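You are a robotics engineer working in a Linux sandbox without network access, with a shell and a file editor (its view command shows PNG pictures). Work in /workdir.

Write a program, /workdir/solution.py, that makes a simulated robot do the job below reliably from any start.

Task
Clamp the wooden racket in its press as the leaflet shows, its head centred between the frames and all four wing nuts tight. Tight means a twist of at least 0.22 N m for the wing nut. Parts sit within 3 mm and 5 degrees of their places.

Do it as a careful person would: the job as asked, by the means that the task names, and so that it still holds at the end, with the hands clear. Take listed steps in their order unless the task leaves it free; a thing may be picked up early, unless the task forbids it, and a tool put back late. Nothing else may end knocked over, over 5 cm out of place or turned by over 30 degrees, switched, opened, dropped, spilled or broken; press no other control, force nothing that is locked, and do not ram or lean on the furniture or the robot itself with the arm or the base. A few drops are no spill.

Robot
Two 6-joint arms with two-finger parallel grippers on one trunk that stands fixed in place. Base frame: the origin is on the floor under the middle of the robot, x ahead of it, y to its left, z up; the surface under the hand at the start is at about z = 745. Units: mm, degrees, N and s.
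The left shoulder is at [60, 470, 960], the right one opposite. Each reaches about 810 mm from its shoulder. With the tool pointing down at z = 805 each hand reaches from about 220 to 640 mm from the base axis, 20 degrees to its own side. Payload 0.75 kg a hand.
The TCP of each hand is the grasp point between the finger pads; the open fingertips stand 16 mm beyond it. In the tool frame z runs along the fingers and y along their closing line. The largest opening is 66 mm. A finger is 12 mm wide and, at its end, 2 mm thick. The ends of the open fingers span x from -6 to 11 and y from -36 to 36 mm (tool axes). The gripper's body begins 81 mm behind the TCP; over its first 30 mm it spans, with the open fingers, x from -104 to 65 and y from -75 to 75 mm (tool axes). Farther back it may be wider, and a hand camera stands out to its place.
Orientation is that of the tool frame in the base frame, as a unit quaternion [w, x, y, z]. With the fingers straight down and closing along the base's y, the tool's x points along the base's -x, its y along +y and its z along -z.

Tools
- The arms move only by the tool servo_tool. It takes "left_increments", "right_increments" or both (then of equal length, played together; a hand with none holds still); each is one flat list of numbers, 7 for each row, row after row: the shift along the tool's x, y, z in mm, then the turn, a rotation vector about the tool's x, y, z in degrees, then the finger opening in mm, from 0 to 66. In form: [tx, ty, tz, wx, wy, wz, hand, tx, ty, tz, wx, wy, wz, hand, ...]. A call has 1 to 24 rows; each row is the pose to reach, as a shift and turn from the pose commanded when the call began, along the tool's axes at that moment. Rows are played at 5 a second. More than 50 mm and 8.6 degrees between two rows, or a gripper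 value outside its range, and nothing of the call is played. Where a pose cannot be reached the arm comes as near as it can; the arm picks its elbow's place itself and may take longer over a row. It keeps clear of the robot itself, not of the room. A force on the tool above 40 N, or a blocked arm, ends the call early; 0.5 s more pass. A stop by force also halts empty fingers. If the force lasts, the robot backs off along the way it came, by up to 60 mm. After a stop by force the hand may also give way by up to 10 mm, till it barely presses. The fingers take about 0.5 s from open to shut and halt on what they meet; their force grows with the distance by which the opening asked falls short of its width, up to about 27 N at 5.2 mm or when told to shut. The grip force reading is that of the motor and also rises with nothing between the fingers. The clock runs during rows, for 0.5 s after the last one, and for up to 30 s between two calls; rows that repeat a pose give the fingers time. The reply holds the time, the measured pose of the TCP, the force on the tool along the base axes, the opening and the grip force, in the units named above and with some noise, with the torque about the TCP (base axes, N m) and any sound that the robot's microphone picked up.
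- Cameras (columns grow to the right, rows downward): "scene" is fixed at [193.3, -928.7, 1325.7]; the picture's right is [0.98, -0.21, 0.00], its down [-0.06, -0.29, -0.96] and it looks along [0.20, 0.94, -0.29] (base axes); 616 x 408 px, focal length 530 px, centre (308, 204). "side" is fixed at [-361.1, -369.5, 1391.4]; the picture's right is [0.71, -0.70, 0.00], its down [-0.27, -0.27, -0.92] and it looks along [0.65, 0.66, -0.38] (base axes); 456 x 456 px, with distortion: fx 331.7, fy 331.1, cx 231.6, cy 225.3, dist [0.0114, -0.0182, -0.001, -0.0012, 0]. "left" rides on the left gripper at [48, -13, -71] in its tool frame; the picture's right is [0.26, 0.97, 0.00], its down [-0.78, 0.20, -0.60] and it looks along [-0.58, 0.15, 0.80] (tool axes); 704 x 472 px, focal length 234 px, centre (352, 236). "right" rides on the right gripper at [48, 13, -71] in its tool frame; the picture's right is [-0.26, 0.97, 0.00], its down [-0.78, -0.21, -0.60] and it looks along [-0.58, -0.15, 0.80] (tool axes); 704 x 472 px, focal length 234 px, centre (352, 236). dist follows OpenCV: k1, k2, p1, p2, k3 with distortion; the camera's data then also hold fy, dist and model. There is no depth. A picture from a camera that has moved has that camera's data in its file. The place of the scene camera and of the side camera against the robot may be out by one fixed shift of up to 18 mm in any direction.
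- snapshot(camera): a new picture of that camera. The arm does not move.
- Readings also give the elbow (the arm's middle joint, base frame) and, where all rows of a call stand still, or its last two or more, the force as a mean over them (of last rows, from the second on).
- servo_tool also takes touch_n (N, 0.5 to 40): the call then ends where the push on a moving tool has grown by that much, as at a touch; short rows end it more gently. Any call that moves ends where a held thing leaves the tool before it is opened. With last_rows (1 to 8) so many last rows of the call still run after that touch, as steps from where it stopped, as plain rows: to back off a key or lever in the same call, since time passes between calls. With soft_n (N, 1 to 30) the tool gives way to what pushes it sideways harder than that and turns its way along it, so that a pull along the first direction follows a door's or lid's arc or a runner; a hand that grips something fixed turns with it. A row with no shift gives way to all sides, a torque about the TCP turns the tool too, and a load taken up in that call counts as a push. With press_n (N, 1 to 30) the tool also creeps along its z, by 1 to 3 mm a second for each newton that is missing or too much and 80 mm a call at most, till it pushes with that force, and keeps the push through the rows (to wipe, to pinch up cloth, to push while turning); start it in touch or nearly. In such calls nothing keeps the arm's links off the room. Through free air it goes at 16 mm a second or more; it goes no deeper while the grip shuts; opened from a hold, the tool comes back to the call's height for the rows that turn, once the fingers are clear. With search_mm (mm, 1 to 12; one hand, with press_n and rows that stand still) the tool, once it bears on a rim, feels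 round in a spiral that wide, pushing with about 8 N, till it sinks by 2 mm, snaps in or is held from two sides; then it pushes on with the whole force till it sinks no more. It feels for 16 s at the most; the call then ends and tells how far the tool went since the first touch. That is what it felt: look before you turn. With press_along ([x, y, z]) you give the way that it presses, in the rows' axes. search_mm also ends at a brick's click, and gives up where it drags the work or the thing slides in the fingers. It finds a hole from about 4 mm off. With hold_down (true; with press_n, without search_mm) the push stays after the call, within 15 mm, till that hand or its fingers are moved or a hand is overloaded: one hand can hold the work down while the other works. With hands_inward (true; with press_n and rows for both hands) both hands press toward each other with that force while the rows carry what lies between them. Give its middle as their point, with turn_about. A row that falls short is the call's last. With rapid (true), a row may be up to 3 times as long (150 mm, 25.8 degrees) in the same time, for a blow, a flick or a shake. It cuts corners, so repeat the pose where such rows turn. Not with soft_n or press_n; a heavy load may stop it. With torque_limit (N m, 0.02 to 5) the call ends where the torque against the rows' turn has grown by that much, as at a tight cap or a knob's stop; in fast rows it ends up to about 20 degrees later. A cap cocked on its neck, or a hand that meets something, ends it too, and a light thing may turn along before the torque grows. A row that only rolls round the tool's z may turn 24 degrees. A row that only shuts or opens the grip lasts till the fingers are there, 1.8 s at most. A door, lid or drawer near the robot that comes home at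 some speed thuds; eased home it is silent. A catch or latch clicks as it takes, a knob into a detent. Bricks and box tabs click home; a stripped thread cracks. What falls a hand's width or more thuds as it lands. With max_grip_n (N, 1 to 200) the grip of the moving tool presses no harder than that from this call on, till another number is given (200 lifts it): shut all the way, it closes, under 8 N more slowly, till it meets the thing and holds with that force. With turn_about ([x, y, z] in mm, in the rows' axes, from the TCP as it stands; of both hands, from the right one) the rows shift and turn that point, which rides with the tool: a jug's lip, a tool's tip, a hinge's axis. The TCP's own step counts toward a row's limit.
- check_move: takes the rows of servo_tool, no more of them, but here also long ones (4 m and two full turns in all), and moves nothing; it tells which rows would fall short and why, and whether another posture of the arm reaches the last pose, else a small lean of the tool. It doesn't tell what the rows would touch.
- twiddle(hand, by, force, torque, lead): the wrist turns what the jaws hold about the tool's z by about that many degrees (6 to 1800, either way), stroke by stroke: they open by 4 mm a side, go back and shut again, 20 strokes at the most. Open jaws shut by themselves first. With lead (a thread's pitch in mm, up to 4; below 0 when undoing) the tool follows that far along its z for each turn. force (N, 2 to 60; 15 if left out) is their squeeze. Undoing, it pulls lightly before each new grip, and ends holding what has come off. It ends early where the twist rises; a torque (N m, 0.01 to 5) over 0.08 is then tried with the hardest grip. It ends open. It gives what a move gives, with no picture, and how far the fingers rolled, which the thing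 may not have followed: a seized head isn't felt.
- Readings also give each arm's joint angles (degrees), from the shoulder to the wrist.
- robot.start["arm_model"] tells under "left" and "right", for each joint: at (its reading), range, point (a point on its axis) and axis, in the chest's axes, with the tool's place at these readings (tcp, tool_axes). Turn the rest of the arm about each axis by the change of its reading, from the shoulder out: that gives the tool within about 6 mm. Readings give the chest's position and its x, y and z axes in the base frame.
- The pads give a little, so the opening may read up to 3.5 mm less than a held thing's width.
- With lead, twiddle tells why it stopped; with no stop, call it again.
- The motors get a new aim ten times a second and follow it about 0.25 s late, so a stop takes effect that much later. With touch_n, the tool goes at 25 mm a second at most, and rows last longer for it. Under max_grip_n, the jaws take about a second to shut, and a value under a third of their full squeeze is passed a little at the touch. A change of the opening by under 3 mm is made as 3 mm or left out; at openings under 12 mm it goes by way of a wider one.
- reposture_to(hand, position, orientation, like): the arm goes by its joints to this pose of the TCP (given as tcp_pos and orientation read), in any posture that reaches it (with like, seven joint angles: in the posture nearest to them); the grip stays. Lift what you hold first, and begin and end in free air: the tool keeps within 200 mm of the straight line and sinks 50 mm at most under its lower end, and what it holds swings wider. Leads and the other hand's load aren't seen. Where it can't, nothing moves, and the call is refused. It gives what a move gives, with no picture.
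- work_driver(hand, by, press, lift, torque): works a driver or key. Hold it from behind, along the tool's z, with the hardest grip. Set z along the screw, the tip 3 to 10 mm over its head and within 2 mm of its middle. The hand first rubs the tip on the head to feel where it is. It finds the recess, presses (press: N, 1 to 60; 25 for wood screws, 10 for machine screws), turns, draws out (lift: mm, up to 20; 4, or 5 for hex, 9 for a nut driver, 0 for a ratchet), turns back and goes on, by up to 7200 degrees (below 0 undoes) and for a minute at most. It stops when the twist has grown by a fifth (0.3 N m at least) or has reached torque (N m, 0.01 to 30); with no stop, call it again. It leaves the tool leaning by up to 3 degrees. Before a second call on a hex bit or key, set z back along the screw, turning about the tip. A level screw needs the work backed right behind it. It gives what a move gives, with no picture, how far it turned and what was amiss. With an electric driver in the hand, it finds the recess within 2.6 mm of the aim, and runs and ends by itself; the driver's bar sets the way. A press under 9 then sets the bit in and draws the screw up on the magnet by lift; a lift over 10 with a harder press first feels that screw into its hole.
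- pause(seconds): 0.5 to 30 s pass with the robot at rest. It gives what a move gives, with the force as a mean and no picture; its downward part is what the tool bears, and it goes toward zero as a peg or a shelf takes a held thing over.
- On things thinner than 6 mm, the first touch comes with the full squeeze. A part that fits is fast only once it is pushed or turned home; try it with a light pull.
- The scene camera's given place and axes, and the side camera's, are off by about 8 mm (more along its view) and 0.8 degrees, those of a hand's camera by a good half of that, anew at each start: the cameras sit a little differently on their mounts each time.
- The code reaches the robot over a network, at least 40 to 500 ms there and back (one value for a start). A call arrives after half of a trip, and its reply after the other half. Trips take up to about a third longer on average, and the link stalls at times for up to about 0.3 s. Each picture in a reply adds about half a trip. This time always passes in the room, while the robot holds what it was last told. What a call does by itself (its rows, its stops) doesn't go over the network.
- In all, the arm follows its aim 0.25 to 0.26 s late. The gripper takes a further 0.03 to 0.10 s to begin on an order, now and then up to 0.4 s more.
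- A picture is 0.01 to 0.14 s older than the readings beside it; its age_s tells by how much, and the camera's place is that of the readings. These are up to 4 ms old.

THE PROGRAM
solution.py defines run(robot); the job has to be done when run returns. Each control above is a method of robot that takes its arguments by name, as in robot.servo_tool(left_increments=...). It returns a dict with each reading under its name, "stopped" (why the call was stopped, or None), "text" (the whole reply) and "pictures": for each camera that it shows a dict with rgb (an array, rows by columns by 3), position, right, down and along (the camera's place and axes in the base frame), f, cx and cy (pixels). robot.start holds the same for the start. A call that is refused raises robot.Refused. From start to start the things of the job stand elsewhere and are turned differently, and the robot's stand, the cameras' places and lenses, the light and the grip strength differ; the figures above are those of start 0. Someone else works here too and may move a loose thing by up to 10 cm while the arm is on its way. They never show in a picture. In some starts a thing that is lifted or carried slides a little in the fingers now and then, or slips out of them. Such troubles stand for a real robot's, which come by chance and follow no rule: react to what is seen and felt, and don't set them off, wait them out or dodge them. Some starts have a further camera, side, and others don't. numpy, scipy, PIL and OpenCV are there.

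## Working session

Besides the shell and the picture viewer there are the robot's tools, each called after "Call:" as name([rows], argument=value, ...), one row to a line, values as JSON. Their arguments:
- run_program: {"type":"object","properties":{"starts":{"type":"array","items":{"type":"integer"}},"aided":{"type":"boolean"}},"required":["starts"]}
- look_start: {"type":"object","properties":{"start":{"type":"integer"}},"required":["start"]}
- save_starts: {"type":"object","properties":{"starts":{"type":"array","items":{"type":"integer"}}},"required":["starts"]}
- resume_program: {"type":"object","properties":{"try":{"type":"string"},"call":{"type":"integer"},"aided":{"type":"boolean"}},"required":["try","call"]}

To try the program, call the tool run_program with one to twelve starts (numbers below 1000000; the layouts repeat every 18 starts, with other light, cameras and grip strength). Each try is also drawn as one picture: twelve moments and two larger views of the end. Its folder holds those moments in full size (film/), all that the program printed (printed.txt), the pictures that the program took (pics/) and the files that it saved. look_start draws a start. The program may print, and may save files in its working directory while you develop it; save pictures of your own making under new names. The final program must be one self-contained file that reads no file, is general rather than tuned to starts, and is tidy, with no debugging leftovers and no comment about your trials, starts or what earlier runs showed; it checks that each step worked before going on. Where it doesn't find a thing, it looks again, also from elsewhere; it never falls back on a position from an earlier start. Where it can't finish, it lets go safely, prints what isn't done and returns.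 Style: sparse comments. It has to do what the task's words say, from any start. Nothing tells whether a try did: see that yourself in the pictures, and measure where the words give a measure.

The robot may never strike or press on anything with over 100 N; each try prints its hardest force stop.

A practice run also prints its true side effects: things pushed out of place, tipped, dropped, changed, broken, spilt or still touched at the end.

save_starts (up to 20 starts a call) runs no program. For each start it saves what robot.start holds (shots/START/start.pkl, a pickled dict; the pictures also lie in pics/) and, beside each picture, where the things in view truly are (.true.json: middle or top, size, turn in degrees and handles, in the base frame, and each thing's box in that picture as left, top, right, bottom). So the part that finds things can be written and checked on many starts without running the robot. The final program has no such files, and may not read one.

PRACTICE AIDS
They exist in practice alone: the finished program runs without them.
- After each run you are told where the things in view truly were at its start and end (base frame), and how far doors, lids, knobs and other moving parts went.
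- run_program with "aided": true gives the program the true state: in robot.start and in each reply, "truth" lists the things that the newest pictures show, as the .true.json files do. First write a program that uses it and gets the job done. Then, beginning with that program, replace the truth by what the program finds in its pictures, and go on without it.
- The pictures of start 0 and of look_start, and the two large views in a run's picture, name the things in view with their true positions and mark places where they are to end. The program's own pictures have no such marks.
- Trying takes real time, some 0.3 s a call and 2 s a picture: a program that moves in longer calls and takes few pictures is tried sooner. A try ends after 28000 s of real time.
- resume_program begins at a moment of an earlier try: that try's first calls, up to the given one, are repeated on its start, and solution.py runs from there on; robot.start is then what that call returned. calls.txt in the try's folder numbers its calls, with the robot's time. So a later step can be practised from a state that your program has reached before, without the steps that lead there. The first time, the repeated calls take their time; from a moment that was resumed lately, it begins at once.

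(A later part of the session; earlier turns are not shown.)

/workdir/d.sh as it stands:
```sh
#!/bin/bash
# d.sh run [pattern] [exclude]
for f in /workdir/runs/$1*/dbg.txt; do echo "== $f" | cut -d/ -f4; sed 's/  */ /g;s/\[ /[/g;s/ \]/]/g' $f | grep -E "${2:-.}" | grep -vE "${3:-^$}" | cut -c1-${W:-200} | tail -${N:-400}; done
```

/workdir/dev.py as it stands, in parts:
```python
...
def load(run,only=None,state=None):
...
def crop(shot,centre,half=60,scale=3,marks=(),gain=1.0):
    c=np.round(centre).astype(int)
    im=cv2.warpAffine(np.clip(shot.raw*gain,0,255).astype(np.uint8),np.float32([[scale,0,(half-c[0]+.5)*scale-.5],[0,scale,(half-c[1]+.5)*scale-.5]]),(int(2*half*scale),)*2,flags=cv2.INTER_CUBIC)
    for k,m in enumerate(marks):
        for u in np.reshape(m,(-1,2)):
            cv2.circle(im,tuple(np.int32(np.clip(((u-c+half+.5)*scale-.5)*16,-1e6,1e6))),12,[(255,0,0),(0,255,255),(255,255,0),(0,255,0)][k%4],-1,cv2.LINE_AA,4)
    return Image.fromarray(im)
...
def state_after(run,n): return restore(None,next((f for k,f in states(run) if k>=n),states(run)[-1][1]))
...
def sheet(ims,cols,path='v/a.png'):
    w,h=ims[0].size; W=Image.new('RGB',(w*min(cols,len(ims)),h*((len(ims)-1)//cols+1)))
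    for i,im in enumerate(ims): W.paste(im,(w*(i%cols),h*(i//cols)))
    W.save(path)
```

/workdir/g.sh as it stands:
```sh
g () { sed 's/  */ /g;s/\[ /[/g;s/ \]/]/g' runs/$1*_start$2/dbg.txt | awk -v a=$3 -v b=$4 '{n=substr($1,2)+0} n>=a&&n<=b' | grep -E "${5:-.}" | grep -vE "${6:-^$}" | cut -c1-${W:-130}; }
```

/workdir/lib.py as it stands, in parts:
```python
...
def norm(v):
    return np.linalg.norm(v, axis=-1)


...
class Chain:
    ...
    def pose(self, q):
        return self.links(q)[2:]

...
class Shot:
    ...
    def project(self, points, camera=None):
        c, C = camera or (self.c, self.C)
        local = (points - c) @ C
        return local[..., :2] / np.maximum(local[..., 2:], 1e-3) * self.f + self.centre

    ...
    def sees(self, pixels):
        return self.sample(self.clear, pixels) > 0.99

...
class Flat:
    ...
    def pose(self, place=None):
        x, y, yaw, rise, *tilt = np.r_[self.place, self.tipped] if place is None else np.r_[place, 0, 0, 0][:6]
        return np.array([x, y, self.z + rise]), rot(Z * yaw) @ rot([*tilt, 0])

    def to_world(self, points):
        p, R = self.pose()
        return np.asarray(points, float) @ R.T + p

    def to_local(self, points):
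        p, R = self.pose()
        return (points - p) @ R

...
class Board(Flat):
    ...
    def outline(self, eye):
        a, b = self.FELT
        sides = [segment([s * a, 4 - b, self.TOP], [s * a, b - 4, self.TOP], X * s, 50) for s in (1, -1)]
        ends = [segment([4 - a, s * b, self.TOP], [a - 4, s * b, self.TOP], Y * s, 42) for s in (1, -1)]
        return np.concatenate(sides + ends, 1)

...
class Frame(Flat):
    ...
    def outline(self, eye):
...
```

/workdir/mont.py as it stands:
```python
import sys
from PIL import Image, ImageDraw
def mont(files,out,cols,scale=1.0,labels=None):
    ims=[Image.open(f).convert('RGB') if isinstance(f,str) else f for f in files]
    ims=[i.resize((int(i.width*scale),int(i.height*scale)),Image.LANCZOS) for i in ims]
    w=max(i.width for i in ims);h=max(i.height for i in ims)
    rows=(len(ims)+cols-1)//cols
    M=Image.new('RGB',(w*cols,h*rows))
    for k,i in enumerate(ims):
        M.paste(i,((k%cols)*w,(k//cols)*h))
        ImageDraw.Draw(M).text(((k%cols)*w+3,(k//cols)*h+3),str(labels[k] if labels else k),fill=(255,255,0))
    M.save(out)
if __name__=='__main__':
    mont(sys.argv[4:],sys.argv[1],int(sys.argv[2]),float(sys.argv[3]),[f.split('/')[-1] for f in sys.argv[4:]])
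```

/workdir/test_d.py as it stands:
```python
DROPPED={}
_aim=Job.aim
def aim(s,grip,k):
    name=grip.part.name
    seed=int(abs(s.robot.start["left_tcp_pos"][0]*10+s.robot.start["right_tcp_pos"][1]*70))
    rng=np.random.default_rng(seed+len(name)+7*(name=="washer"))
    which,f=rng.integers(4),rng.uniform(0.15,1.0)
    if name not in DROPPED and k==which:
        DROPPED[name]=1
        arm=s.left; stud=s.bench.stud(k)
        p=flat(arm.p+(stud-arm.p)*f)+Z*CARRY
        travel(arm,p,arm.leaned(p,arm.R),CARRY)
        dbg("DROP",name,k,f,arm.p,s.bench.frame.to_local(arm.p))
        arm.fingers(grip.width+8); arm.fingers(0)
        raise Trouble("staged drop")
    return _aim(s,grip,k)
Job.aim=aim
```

```bash
cd /workdir; W=125 N=22 ./d.sh 039 'DROP|TROUBLE' 'staged drop' | sed 's/TROUBLE //' | awk '{k=$0; sub(/^\[[0-9]+\] /,"",k); if (k==p) {printf " %s",$1} else {printf "\n%s",$0}; p=k}'
```

```text
039_start0
[65] slip_on the left arm was stopped: stopped in row 5 (left hand): the held thing left the tool; the commanded pose
[236] DROP spacer 3 0.81 [425.22 161.7 838.04] [-106.38 -153.8 93.04]
[456] DROP washer 1 0.23 [380.13 88.65 838.7] [-122.66 -264.38 93.7]
[618] DROP wing nut 0 0.22 [470.83 130.15 838.] [-32.08 -222.64 93.]
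[766] start_nut the wing nut has turned in the fingers
[793] start_nut the wing nut is no longer there
[838] start_nut something is in the way of the wing nut [886] [930] [978] [1028]
039_start11
[63] DROP spacer 0 0.71 [475.94 288.6 836.81] [10.95 -21.58 91.81]
[385] DROP washer 2 0.70 [473.34 113.97 837.34] [9.89 -198.5 92.34]
[839] DROP wing nut 3 0.54 [329.35 110.48 838.75] [-134.1 -202.23 93.75]
039_start12
[120] DROP spacer 1 0.47 [363.07 171.88 837.03] [-162.45 -98.6 92.03]
[525] DROP washer 2 0.21 [412.52 35.23 838.3] [-88.22 -316.54 93.3]
[666] DROP wing nut 0 0.54 [464.74 248.48 838.42] [-35.86 -103.33 93.42]
[799] start_nut the left arm was stopped: stopped in row 14 (left hand): the held thing left the tool; the commanded 
039_start13
[112] DROP spacer 1 0.69 [379.86 248.64 838.87] [-94.11 21.19 93.87]
[457] DROP washer 2 0.64 [480.31 106.36 837.17] [-0.43 -203.93 92.17]
[620] slip_on no further washer was found [681] [742] [803] [864] [925] [986]
039_start15
[195] DROP spacer 3 0.68 [395.53 83.51 838.24] [-119.47 -166.5 93.24]
[276] slip_on no further spacer was found [336] [396] [456] [516] [576]
039_start16
[161] DROP spacer 2 0.76 [541.95 88.86 836.18] [3.72 -136.26 91.18]
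[547] DROP washer 2 0.90 [572.36 231.97 840.56] [57.07 -149.89 95.56]
[658] slip_on the washer is no longer there [704] [750] [796] [842] [888] [934]
039_start2
[55] slip_on the spacer is no longer there
[153] DROP spacer 1 0.61 [367.63 220.78 836.27] [-142.42 -36.7 91.27]
[578] DROP washer 1 0.79 [388.25 337.34 839.5] [-102.05 9.1 94.5]
[832] DROP wing nut 1 0.70 [368.97 309.9 839.17] [-120.73 -18.75 94.17]
[1101] start_nut no wing nut could be taken [1112] [1121] [1130] [1139] [1148] [1157]
039_start3
[81] DROP spacer 0 0.54 [466.3 138.87 839.15] [3.05 -20.68 94.15]
[548] bring_in_reach the racket does not show in the press
[566] centre_racket the racket does not show in the press [584] [602] [620] [638] [656] [674]
[692] slide_back the racket does not show in the press
039_start5
[115] DROP spacer 2 1.00 [540.12 173.62 839.58] [76.67 -118.03 94.58]
[218] slip_on a spacer is not on its stud
[289] slip_on no further spacer was found [350] [411] [472] [533]
039_start6
[159] DROP spacer 3 0.24 [394.01 -2.68 836.78] [-26.43 -365.07 91.78]
[415] DROP washer 3 0.58 [311.12 105.08 838.53] [-107.16 -260.96 93.53]
[600] DROP wing nut 1 0.88 [325.12 426.57 839.53] [-98.33 60.72 94.53]
[854] start_nut the wing nut is no longer there
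039_start8
[89] DROP spacer 1 0.79 [394.96 387.05 839.7] [-76.87 31.5 94.7]
[346] DROP washer 2 0.17 [367.41 18.47 838.52] [-109.93 -338.56 93.52]
[702] DROP wing nut 3 0.98 [394.45 234.58 838.27] [-80.05 -122.83 93.27]
[733] start_nut no wing nut could be taken [742] [751] [760] [769] [778]
039_start9
[181] slip_on the spacer is no longer there
[211] DROP spacer 3 0.38 [484.61 67.23 838.55] [-39.81 -191.43 93.55]
[491] DROP washer 2 0.95 [573.41 232.4 838.48] [65.42 -133.32 93.48]
[724] DROP wing nut 1 0.98 [408.62 476.53 836.73] [-100.56 110. 91.73]
[955] start_nut no wing nut could be taken [966] [975] [984] [993] [1002] [1011]
```

```bash
cd /workdir && . ./g.sh; W=160 g 039 3 480 560 'together|REL|track|slide|CHECK|TROUBLE'; grep -h together runs/03[689]*/dbg.txt | sed 's/.*together \[\([^]]*\)\].*/\1/' | awk 'NF==3{print $1 > "/tmp/a"; print $2 > "/tmp/b"; print $3 > "/tmp/c"}'; for f in a b c; do sort -n /tmp/$f | awk '{v[NR]=$1} END{print NR, v[1], v[10], v[30], v[40], v[int(NR/2)]}'; done
cat > an31.py <<'E'
from dev import *
run='039_start3'
ns=[n for n in range(528,549)]
job,shots=load(run,only=ns)
print(sorted(shots))
k=sorted(shots)
j=state_after(run,540); b=j.bench
ims=[]
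for n in k[:2]:
    s=shots[n]
    o=b.racket.outline(b.racket.to_local(s.c))
    ims.append(crop(s,s.project(b.frame.pose()[0]),150,2.6,marks=[s.project(b.racket.to_world(o[0][::4]))]))
sheet(ims,2)
E
python3 an31.py
```

```text
[480] slide [-2.21 -2.12 0.23]
[481] slide [0.86 -0.06 0.15]
[482] slide [-0.01 0.31 0.1]
[489] track Frame [471.2 158.05 -2.14] [1.47 -0.28 0.26] 0.59 [0.1 0.11 0.07]
[489] track Racket [470.54 158.27 -2.76] [3.52 0. -0.25] 0.46 [0.14 0.14 0.06]
[489] together [0.71 0.78] [-0.39 1.14 -3.33 0.52 -1.14 -2.03] (607 464)
[489] REL [469.94 158.04 -2.4] racket [-0.17 0.19 -0.19] TRUE [1.25 -0.46]
[489] CHECKPOINT 5 fit_racket clock 1070.20 cpu 46.18
[491] track Frame [469.69 158.02 -2.27] [-0.25 -0.02 0.12] 0.71 [0.11 0.11 0.07]
[493] track TopFrame [596.51 471.4 -9.34] [0.51 -0.6 0.02] 0.96 [0.1 0.1 0.07]
[495] track TopFrame [595.2 471.46 -9.38] [-1.31 0.07 -0.04] 0.96 [0.12 0.09 0.08]
[518] track TopFrame [468.78 157.67 -2.13] [0.67 -1.23 0.03] 0.58 [0.13 0.14 0.08]
[518] together [0.64 0.93 0.58] [-0.49 0.52 -1.89 0.56 -0.65 -0.08] (488 101 180)
[518] REL [469.81 158.21 -2.32] racket [0.17 -0.36 -0.24] top [-1.08 -0.86 -0.03] TRUE [1.17 -0.46] [-1. -0.04]
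[518] CHECKPOINT 6 fit_top clock 1131.70 cpu 47.10
[524] slide [1.37 5.84 -0.17]
[525] slide [1.15 3.07 0.05]
[526] slide [1.1 1.81 0.17]
[527] slide [1.01 0.64 0.4]
[534] track TopFrame [456.4 276.88 -2.35] [-1.29 0.11 0.41] 0.44 [0.13 0.19 0.08]
[536] track TopFrame [458.09 276.19 -2.32] [2.09 0.19 0.43] 0.56 [0.2 0.14 0.1]
[540] track TopFrame [456.32 277.52 -2.23] [-1.77 1.33 0.09] 0.43 [0.15 0.19 0.09]
[542] track TopFrame [458.31 276.39 -2.31] [2.31 0.39 0.01] 0.55 [0.2 0.14 0.11]
[546] track TopFrame [456.72 277. -2.28] [-1.59 0.61 0.03] 0.44 [0.14 0.19 0.09]
[548] track TopFrame [457.8 276.15 -2.25] [1.8 0.15 0.06] 0.59 [0.2 0.14 0.11]
[548] TROUBLE bring_in_reach the racket does not show in the press
[548] CHECKPOINT 7 bring_in_reach clock 1205.40 cpu 48.83
[552] track TopFrame [456.37 276.83 -2.35] [-1.43 0.68 -0.1] 0.45 [0.14 0.19 0.08]
[554] track TopFrame [457.65 276.32 -2.18] [1.65 0.32 0.07] 0.58 [0.18 0.14 0.11]
[558] track TopFrame [456.32 276.88 -2.32] [-1.33 0.56 -0.14] 0.46 [0.14 0.18 0.09]
[560] track TopFrame [457.88 276.41 -2.31] [1.88 0.41 -0.12] 0.58 [0.19 0.14 0.1]
245 0.54 0.55 0.56 0.57 0.59
245 0.45 0.7 0.86 0.89 0.97
245 0.47 0.5 0.53 0.54 0.59
[532, 534, 536, 538, 540, 542, 544, 546, 548]
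```

View /workdir/v/a.png

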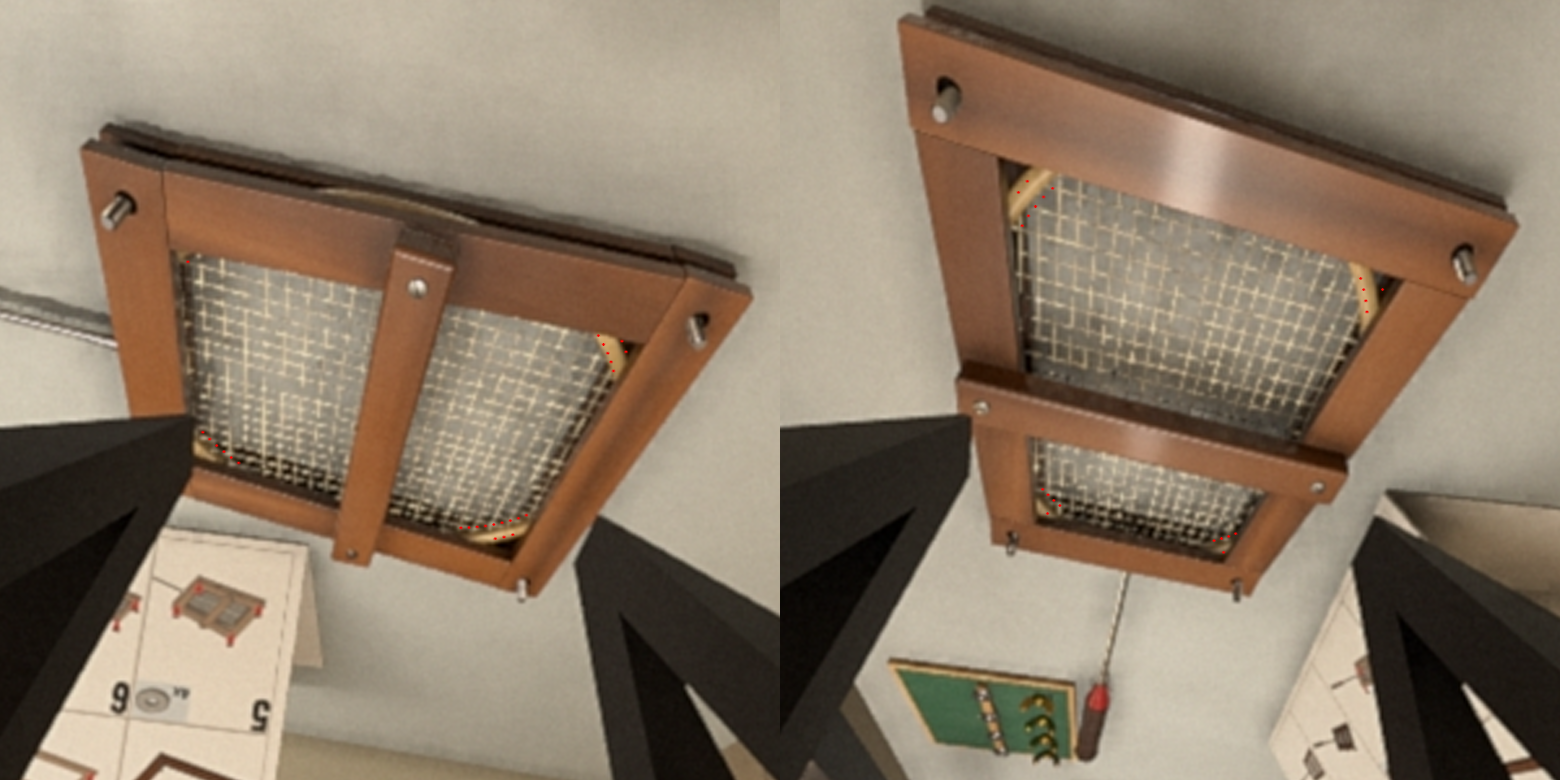

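```bash
cd /workdir && . ./g.sh; W=190 g 039 0 766 840 'scan|close|alight|shut|TROUBLE|held' ; echo; W=190 g 039 16 547 660 'scan|close|TROUBLE' | cut -c1-190; echo; W=190 g 039 15 195 280 'scan'; grep -h "track Frame" runs/03[689]*/dbg.txt | sed 's/.*\] \([0-9.]*\) \[.*/\1/' | sort -n | head -12 | xargs
cat > an31.py <<'E'
from dev import *
ims=[]
def best(run,lo,hi,p,count=2):
    job,shots=load(run,only=range(lo,hi)); p=np.array(p,float)
    S=[(norm(s.c-p),n) for n,s in shots.items() if s.sees(s.project(p[None]))[0]]
    for _,n in sorted(S)[:count]:
        ims.append(crop(shots[n],shots[n].project(p),60,2.6,marks=[shots[n].project(p)])); print(run,n,end='; ')
best('039_start0',800,840,[336,74,758])
best('039_start15',196,276,[397,103,754])
best('039_start13',458,620,[452,79+40,746])
best('039_start8',703,733,[411,218,755])
best('039_start9',725,955,[381,441,752])
sheet(ims,5)
E
python3 an31.py
```

```text
[766] held wing nut 13.30 [0.49 0.31 0.62 0.2 0.46 0.16 0.61 0.28 0.6 0.26] [-2.69 -1.04 -1.45]
[766] TROUBLE start_nut the wing nut has turned in the fingers
[769] TEXT servo_tool stopped in row 4 (left hand): the held thing left the tool; the commanded pose is now the measured one
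[782] scan win[555 662 761]/115:0.31 win[427 -76 764]/0:0.50 win[442 -138 761]/90:0.45 win[332 77 751]/115:0.33
[789] scan win[555 662 761]/115:0.31 win[427 -76 764]/0:0.51 win[443 -139 761]/90:0.50 win[337 73 752]/90:0.38
[793] close wing nut [564.5 670.88 755.] [9.98 8.94 -5.92] 0.00 0.01 grip left 94.00 0
[793] TROUBLE start_nut the wing nut is no longer there
[803] scan win[427 -76 764]/0:0.51 win[443 -138 760]/115:0.42 win[333 72 752]/90:0.33
[812] scan win[427 -76 764]/0:0.51 win[443 -138 760]/115:0.42 win[333 72 752]/90:0.33
[816] close wing nut [331.82 74.25 750.92] [-1.39 2.24 -1.08] 115.00 0.48 grip left 150.00 -16
[820] close wing nut [337.13 73. 764.] [5.31 -1.24 13.08] 0.00 0.47 grip left 174.00 0
[824] close wing nut [334.7 70.09 752.] [-2.43 -2.91 -12.] 90.00 0.54 grip left 256.00 0
[834] alight 0 8.85 10.90 6.80
[837] alight 0 1.49 0.80 1.10
[838] alight 1.20 2.48 6.80 1.10
[838] TROUBLE start_nut something is in the way of the wing nut

[549] TROUBLE slip_on staged drop
[561] scan win[444 -73 764]/0:0.58 win[436 -241 764]/0:0.56 win[441 -129 764]/0:0.54 win[438 -185 764]/0:0.52 was[378 -239 764]/0:0.67
[569] scan win[444 -73 764]/0:0.58 win[436 -241 764]/0:0.56 win[441 -129 764]/0:0.54 win[438 -185 764]/0:0.52 was[378 -239 764]/0:0.67
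[577] scan was[378 -239 764]/0:0.67 win[436 -241 764]/0:0.58 win[439 -185 764]/0:0.52 win[441 -129 764]/0:0.51 win[444 -73 764]/0:0.51
[580] close washer [378.29 -237.02 763.5] [0.15 1.53 0.] 0.00 0.76 grip right 90.00 0
[599] close washer [385.37 -70.23 763.5] [-0.62 -0.24 0.] 0.00 0.83 grip left 270.00 18
[633] scan win[436 -241 764]/0:0.57 win[444 -73 764]/0:0.56 win[441 -129 764]/0:0.54 win[439 -185 764]/0:0.53
[637] scan win[444 -73 764]/0:0.61 win[438 -186 764]/0:0.53 win[435 -241 764]/0:0.51 win[441 -130 764]/0:0.41
[641] scan win[444 -73 764]/0:0.61 win[438 -186 764]/0:0.53 win[441 -130 764]/0:0.41 win[436 -242 764]/0:0.69
[646] scan win[438 -186 764]/0:0.53 win[436 -242 764]/0:0.69 win[444 -72 764]/0:0.57 win[441 -128 764]/0:0.41
[650] scan win[438 -186 764]/0:0.53 win[444 -72 764]/0:0.57 win[441 -128 764]/0:0.41 win[436 -240 764]/0:0.51
[655] scan win[438 -186 764]/0:0.53 win[444 -72 764]/0:0.57 win[441 -128 764]/0:0.41 win[436 -240 764]/0:0.51 was[571 233 746]/0:0.47
[658] close washer [573.43 232.61 746.5] [2.36 -0.55 0.] 0.00 0.25 grip left 270.00 0
[658] TROUBLE slip_on the washer is no longer there

[209] scan was[369 -131 764]/0:0.71 was[368 -188 764]/0:0.70 win[426 -188 764]/0:0.51 was[369 -75 764]/0:0.66 win[427 -76 764]/0:0.49 win[426 -132 764]/0:0.49 win[427 -20 764]/0:0.47 was[369
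[217] scan was[369 -131 764]/0:0.71 was[368 -188 764]/0:0.70 win[426 -188 764]/0:0.51 win[426 -132 764]/0:0.49 win[427 -74 764]/0:0.58 win[427 -17 764]/0:0.50 was[370 -18 764]/0:0.62 was[369
[225] scan win[428 -20 764]/0:0.58 win[426 -132 764]/0:0.52 was[370 -75 764]/0:0.67 was[370 -19 764]/0:0.67 win[426 -188 764]/0:0.50 win[427 -76 764]/0:0.49 was[369 -131 764]/0:0.62 was[368 
[229] scan was[370 -75 764]/0:0.67 was[369 -131 764]/0:0.62 was[368 -187 764]/0:0.60 win[429 -19 764]/0:0.65 win[428 -75 764]/0:0.64 win[426 -188 764]/0:0.52 was[371 -19 764]/0:0.63 win[427 
[233] scan was[370 -75 764]/0:0.67 was[369 -131 764]/0:0.62 win[429 -19 764]/0:0.65 win[428 -75 764]/0:0.64 was[371 -19 764]/0:0.63 win[427 -132 764]/0:0.41 win[426 -189 764]/0:0.65 was[368 
[238] scan was[370 -75 764]/0:0.67 was[369 -131 764]/0:0.62 win[427 -132 764]/0:0.41 win[426 -189 764]/0:0.65 was[368 -188 764]/0:0.58 win[428 -20 764]/0:0.56 was[370 -19 764]/0:0.68 win[426
[242] scan win[427 -132 764]/0:0.41 win[428 -20 764]/0:0.56 win[426 -75 764]/0:0.37 win[426 -188 764]/0:0.54 was[369 -131 764]/0:0.70 was[368 -187 764]/0:0.68 was[371 -18 764]/0:0.58 was[369
[247] scan win[426 -188 764]/0:0.54 was[369 -131 764]/0:0.70 was[368 -187 764]/0:0.68 win[427 -18 764]/0:0.59 win[426 -130 764]/0:0.58 win[427 -74 764]/0:0.55 was[370 -18 764]/0:0.71 was[369
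[251] scan win[426 -188 764]/0:0.54 was[369 -131 764]/0:0.70 was[368 -187 764]/0:0.68 win[427 -18 764]/0:0.59 win[426 -130 764]/0:0.58 win[427 -74 764]/0:0.55 was[370 -18 764]/0:0.71 was[369
[255] scan win[426 -188 764]/0:0.54 was[369 -131 764]/0:0.70 was[368 -187 764]/0:0.68 win[427 -18 764]/0:0.59 win[426 -130 764]/0:0.58 win[427 -74 764]/0:0.55 was[370 -18 764]/0:0.71 was[369
[259] scan win[426 -188 764]/0:0.54 was[369 -131 764]/0:0.70 was[368 -187 764]/0:0.68 win[427 -18 764]/0:0.59 win[426 -130 764]/0:0.58 win[427 -74 764]/0:0.55 was[370 -18 764]/0:0.71 was[369
[263] scan win[426 -188 764]/0:0.54 was[369 -131 764]/0:0.70 was[368 -187 764]/0:0.68 win[427 -18 764]/0:0.59 win[426 -130 764]/0:0.58 win[427 -74 764]/0:0.55 was[370 -18 764]/0:0.71 was[369
[267] scan win[426 -188 764]/0:0.54 was[369 -131 764]/0:0.70 was[368 -187 764]/0:0.68 win[427 -18 764]/0:0.59 win[426 -130 764]/0:0.58 win[427 -74 764]/0:0.55 was[370 -18 764]/0:0.71 was[369
[272] scan win[426 -188 764]/0:0.54 was[369 -131 764]/0:0.70 was[368 -187 764]/0:0.68 win[427 -18 764]/0:0.59 win[426 -130 764]/0:0.58 win[427 -74 764]/0:0.55 was[370 -18 764]/0:0.71 was[369
[276] scan win[426 -188 764]/0:0.54 was[369 -131 764]/0:0.70 was[368 -187 764]/0:0.68 win[427 -18 764]/0:0.59 win[426 -130 764]/0:0.58 win[427 -74 764]/0:0.55 was[370 -18 764]/0:0.71 was[369
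0.55 0.59 0.59 0.60 0.62 0.62 0.62 0.63 0.63 0.63 0.63 0.63
039_start0 820; 039_start0 816; 039_start15 217; 039_start15 212; 039_start13 592; 039_start13 474; 039_start8 722; 039_start8 720; 039_start9 798; 039_start9 796; 
```

View /workdir/v/a.png

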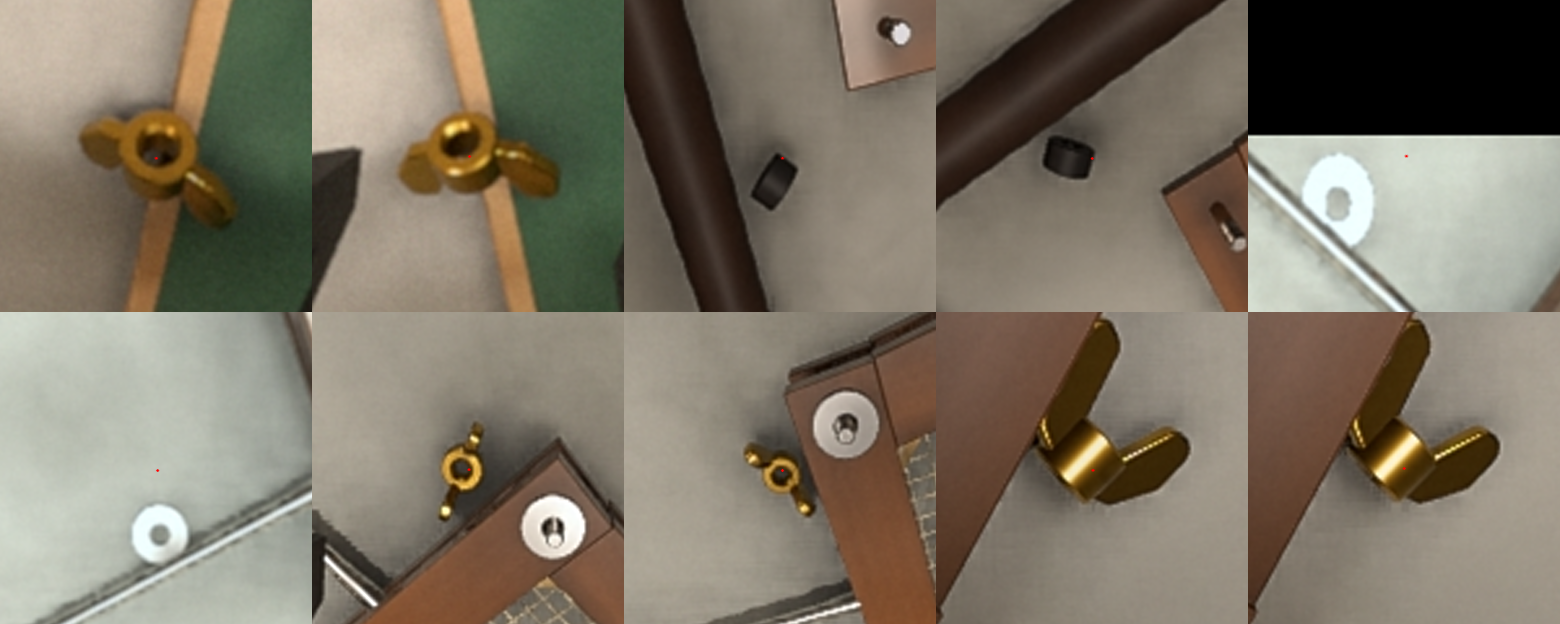

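```bash
cd /workdir && for s in 0 2 6 8 9 11 12 13 16; do echo "== $s"; grep -hE "close washer|DROP washer" runs/039_start$s/dbg.txt | sed 's/  */ /g' | grep -vE "763\.5 ?\]" | cut -c1-110 | head -4; grep -h " scan " runs/039_start$s/dbg.txt | grep -oE "was\[[ 0-9-]+ 7(4|5|6[0-35-9]|7|8)[0-9]?\]/[0-9]+:[0-9.]+" | sort | uniq | head -4 | xargs; done
cat > an31.py <<'E'
from dev import *
ims=[]
def best(run,lo,hi,p,count=2):
    job,shots=load(run,only=range(lo,hi)); p=np.array(p,float)
    S=[(norm(s.c-p),n) for n,s in shots.items() if s.sees(s.project(p[None]))[0]]
    for _,n in sorted(S)[:count]:
        ims.append(crop(shots[n],shots[n].project(p),50,2.4,marks=[shots[n].project(p)])); print(run,n,end='; ')
best('039_start16',548,660,[573,233,746],6)
sheet(ims,6)
E
python3 an31.py
```

```text
== 0
[456] DROP washer 1 0.23 [380.13 88.65 838.7 ] [-122.66 -264.38 93.7 ]
[481] close washer [380.03 92.37 746.5 ] [-1.17 0.43 0. ] 0.00 0.33 grip left 300.00 0
was[381 92 746]/0:0.50
== 2
[578] DROP washer 1 0.79 [388.25 337.34 839.5 ] [-102.05 9.1 94.5 ]
[603] close washer [363.21 340.57 746.5 ] [-1.93 -0.48 0. ] 0.00 0.31 grip left 0.00 3
was[365 341 746]/0:0.45
== 6
[415] DROP washer 3 0.58 [311.12 105.08 838.53] [-107.16 -260.96 93.53]
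[463] close washer [311.17 108.33 755.5 ] [-0.26 -0.39 0. ] 0.00 0.61 grip left 300.00 0
was[311 109 756]/0:0.63 was[312 108 756]/0:0.54 was[312 108 756]/0:0.69
== 8
[346] DROP washer 2 0.17 [367.41 18.47 838.52] [-109.93 -338.56 93.52]
[365] close washer [355.46 1.59 755.5 ] [-0.54 0.81 0. ] 0.00 0.81 grip left 180.00 0
was[356 1 756]/0:0.84
== 9
[491] DROP washer 2 0.95 [573.41 232.4 838.48] [ 65.42 -133.32 93.48]
[524] close washer [573.65 235.31 777.2 ] [-0.24 -0.11 0. ] 0.00 0.61 grip left 30.00 0
was[574 235 777]/0:0.46
== 11
[385] DROP washer 2 0.70 [473.34 113.97 837.34] [ 9.89 -198.5 92.34]
[471] close washer [492.38 120.34 746.5 ] [0.81 0.04 0. ] 0.00 0.35 grip left 345.00 0
was[492 120 746]/0:0.53
== 12
[525] DROP washer 2 0.21 [412.52 35.23 838.3 ] [ -88.22 -316.54 93.3 ]
[550] close washer [407.98 38.72 746.5 ] [-0.69 1.63 0. ] 0.00 0.32 grip left 285.00 0
was[ 429 -104 760]/28:0.51 was[ 431 -102 760]/28:0.52 was[ 431 -104 760]/28:0.51 was[400 -99 760]/28:0.52
== 13
[457] DROP washer 2 0.64 [480.31 106.36 837.17] [ -0.43 -203.93 92.17]

== 16
[547] DROP washer 2 0.90 [572.36 231.97 840.56] [ 57.07 -149.89 95.56]
[658] close washer [573.43 232.61 746.5 ] [ 2.36 -0.55 0. ] 0.00 0.25 grip left 270.00 0
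[704] close washer [573.13 232.7 746.5 ] [1.74 0.82 0. ] 0.00 0.28 grip left 270.00 0
[750] close washer [574.17 232.57 746.5 ] [ 2.93 -0.31 0. ] 0.00 0.25 grip left 270.00 0
was[571 232 746]/0:0.46 was[571 233 746]/0:0.44 was[571 233 746]/0:0.47
039_start16 616; 039_start16 614; 039_start16 658; 039_start16 608; 039_start16 620; 039_start16 610; 
```

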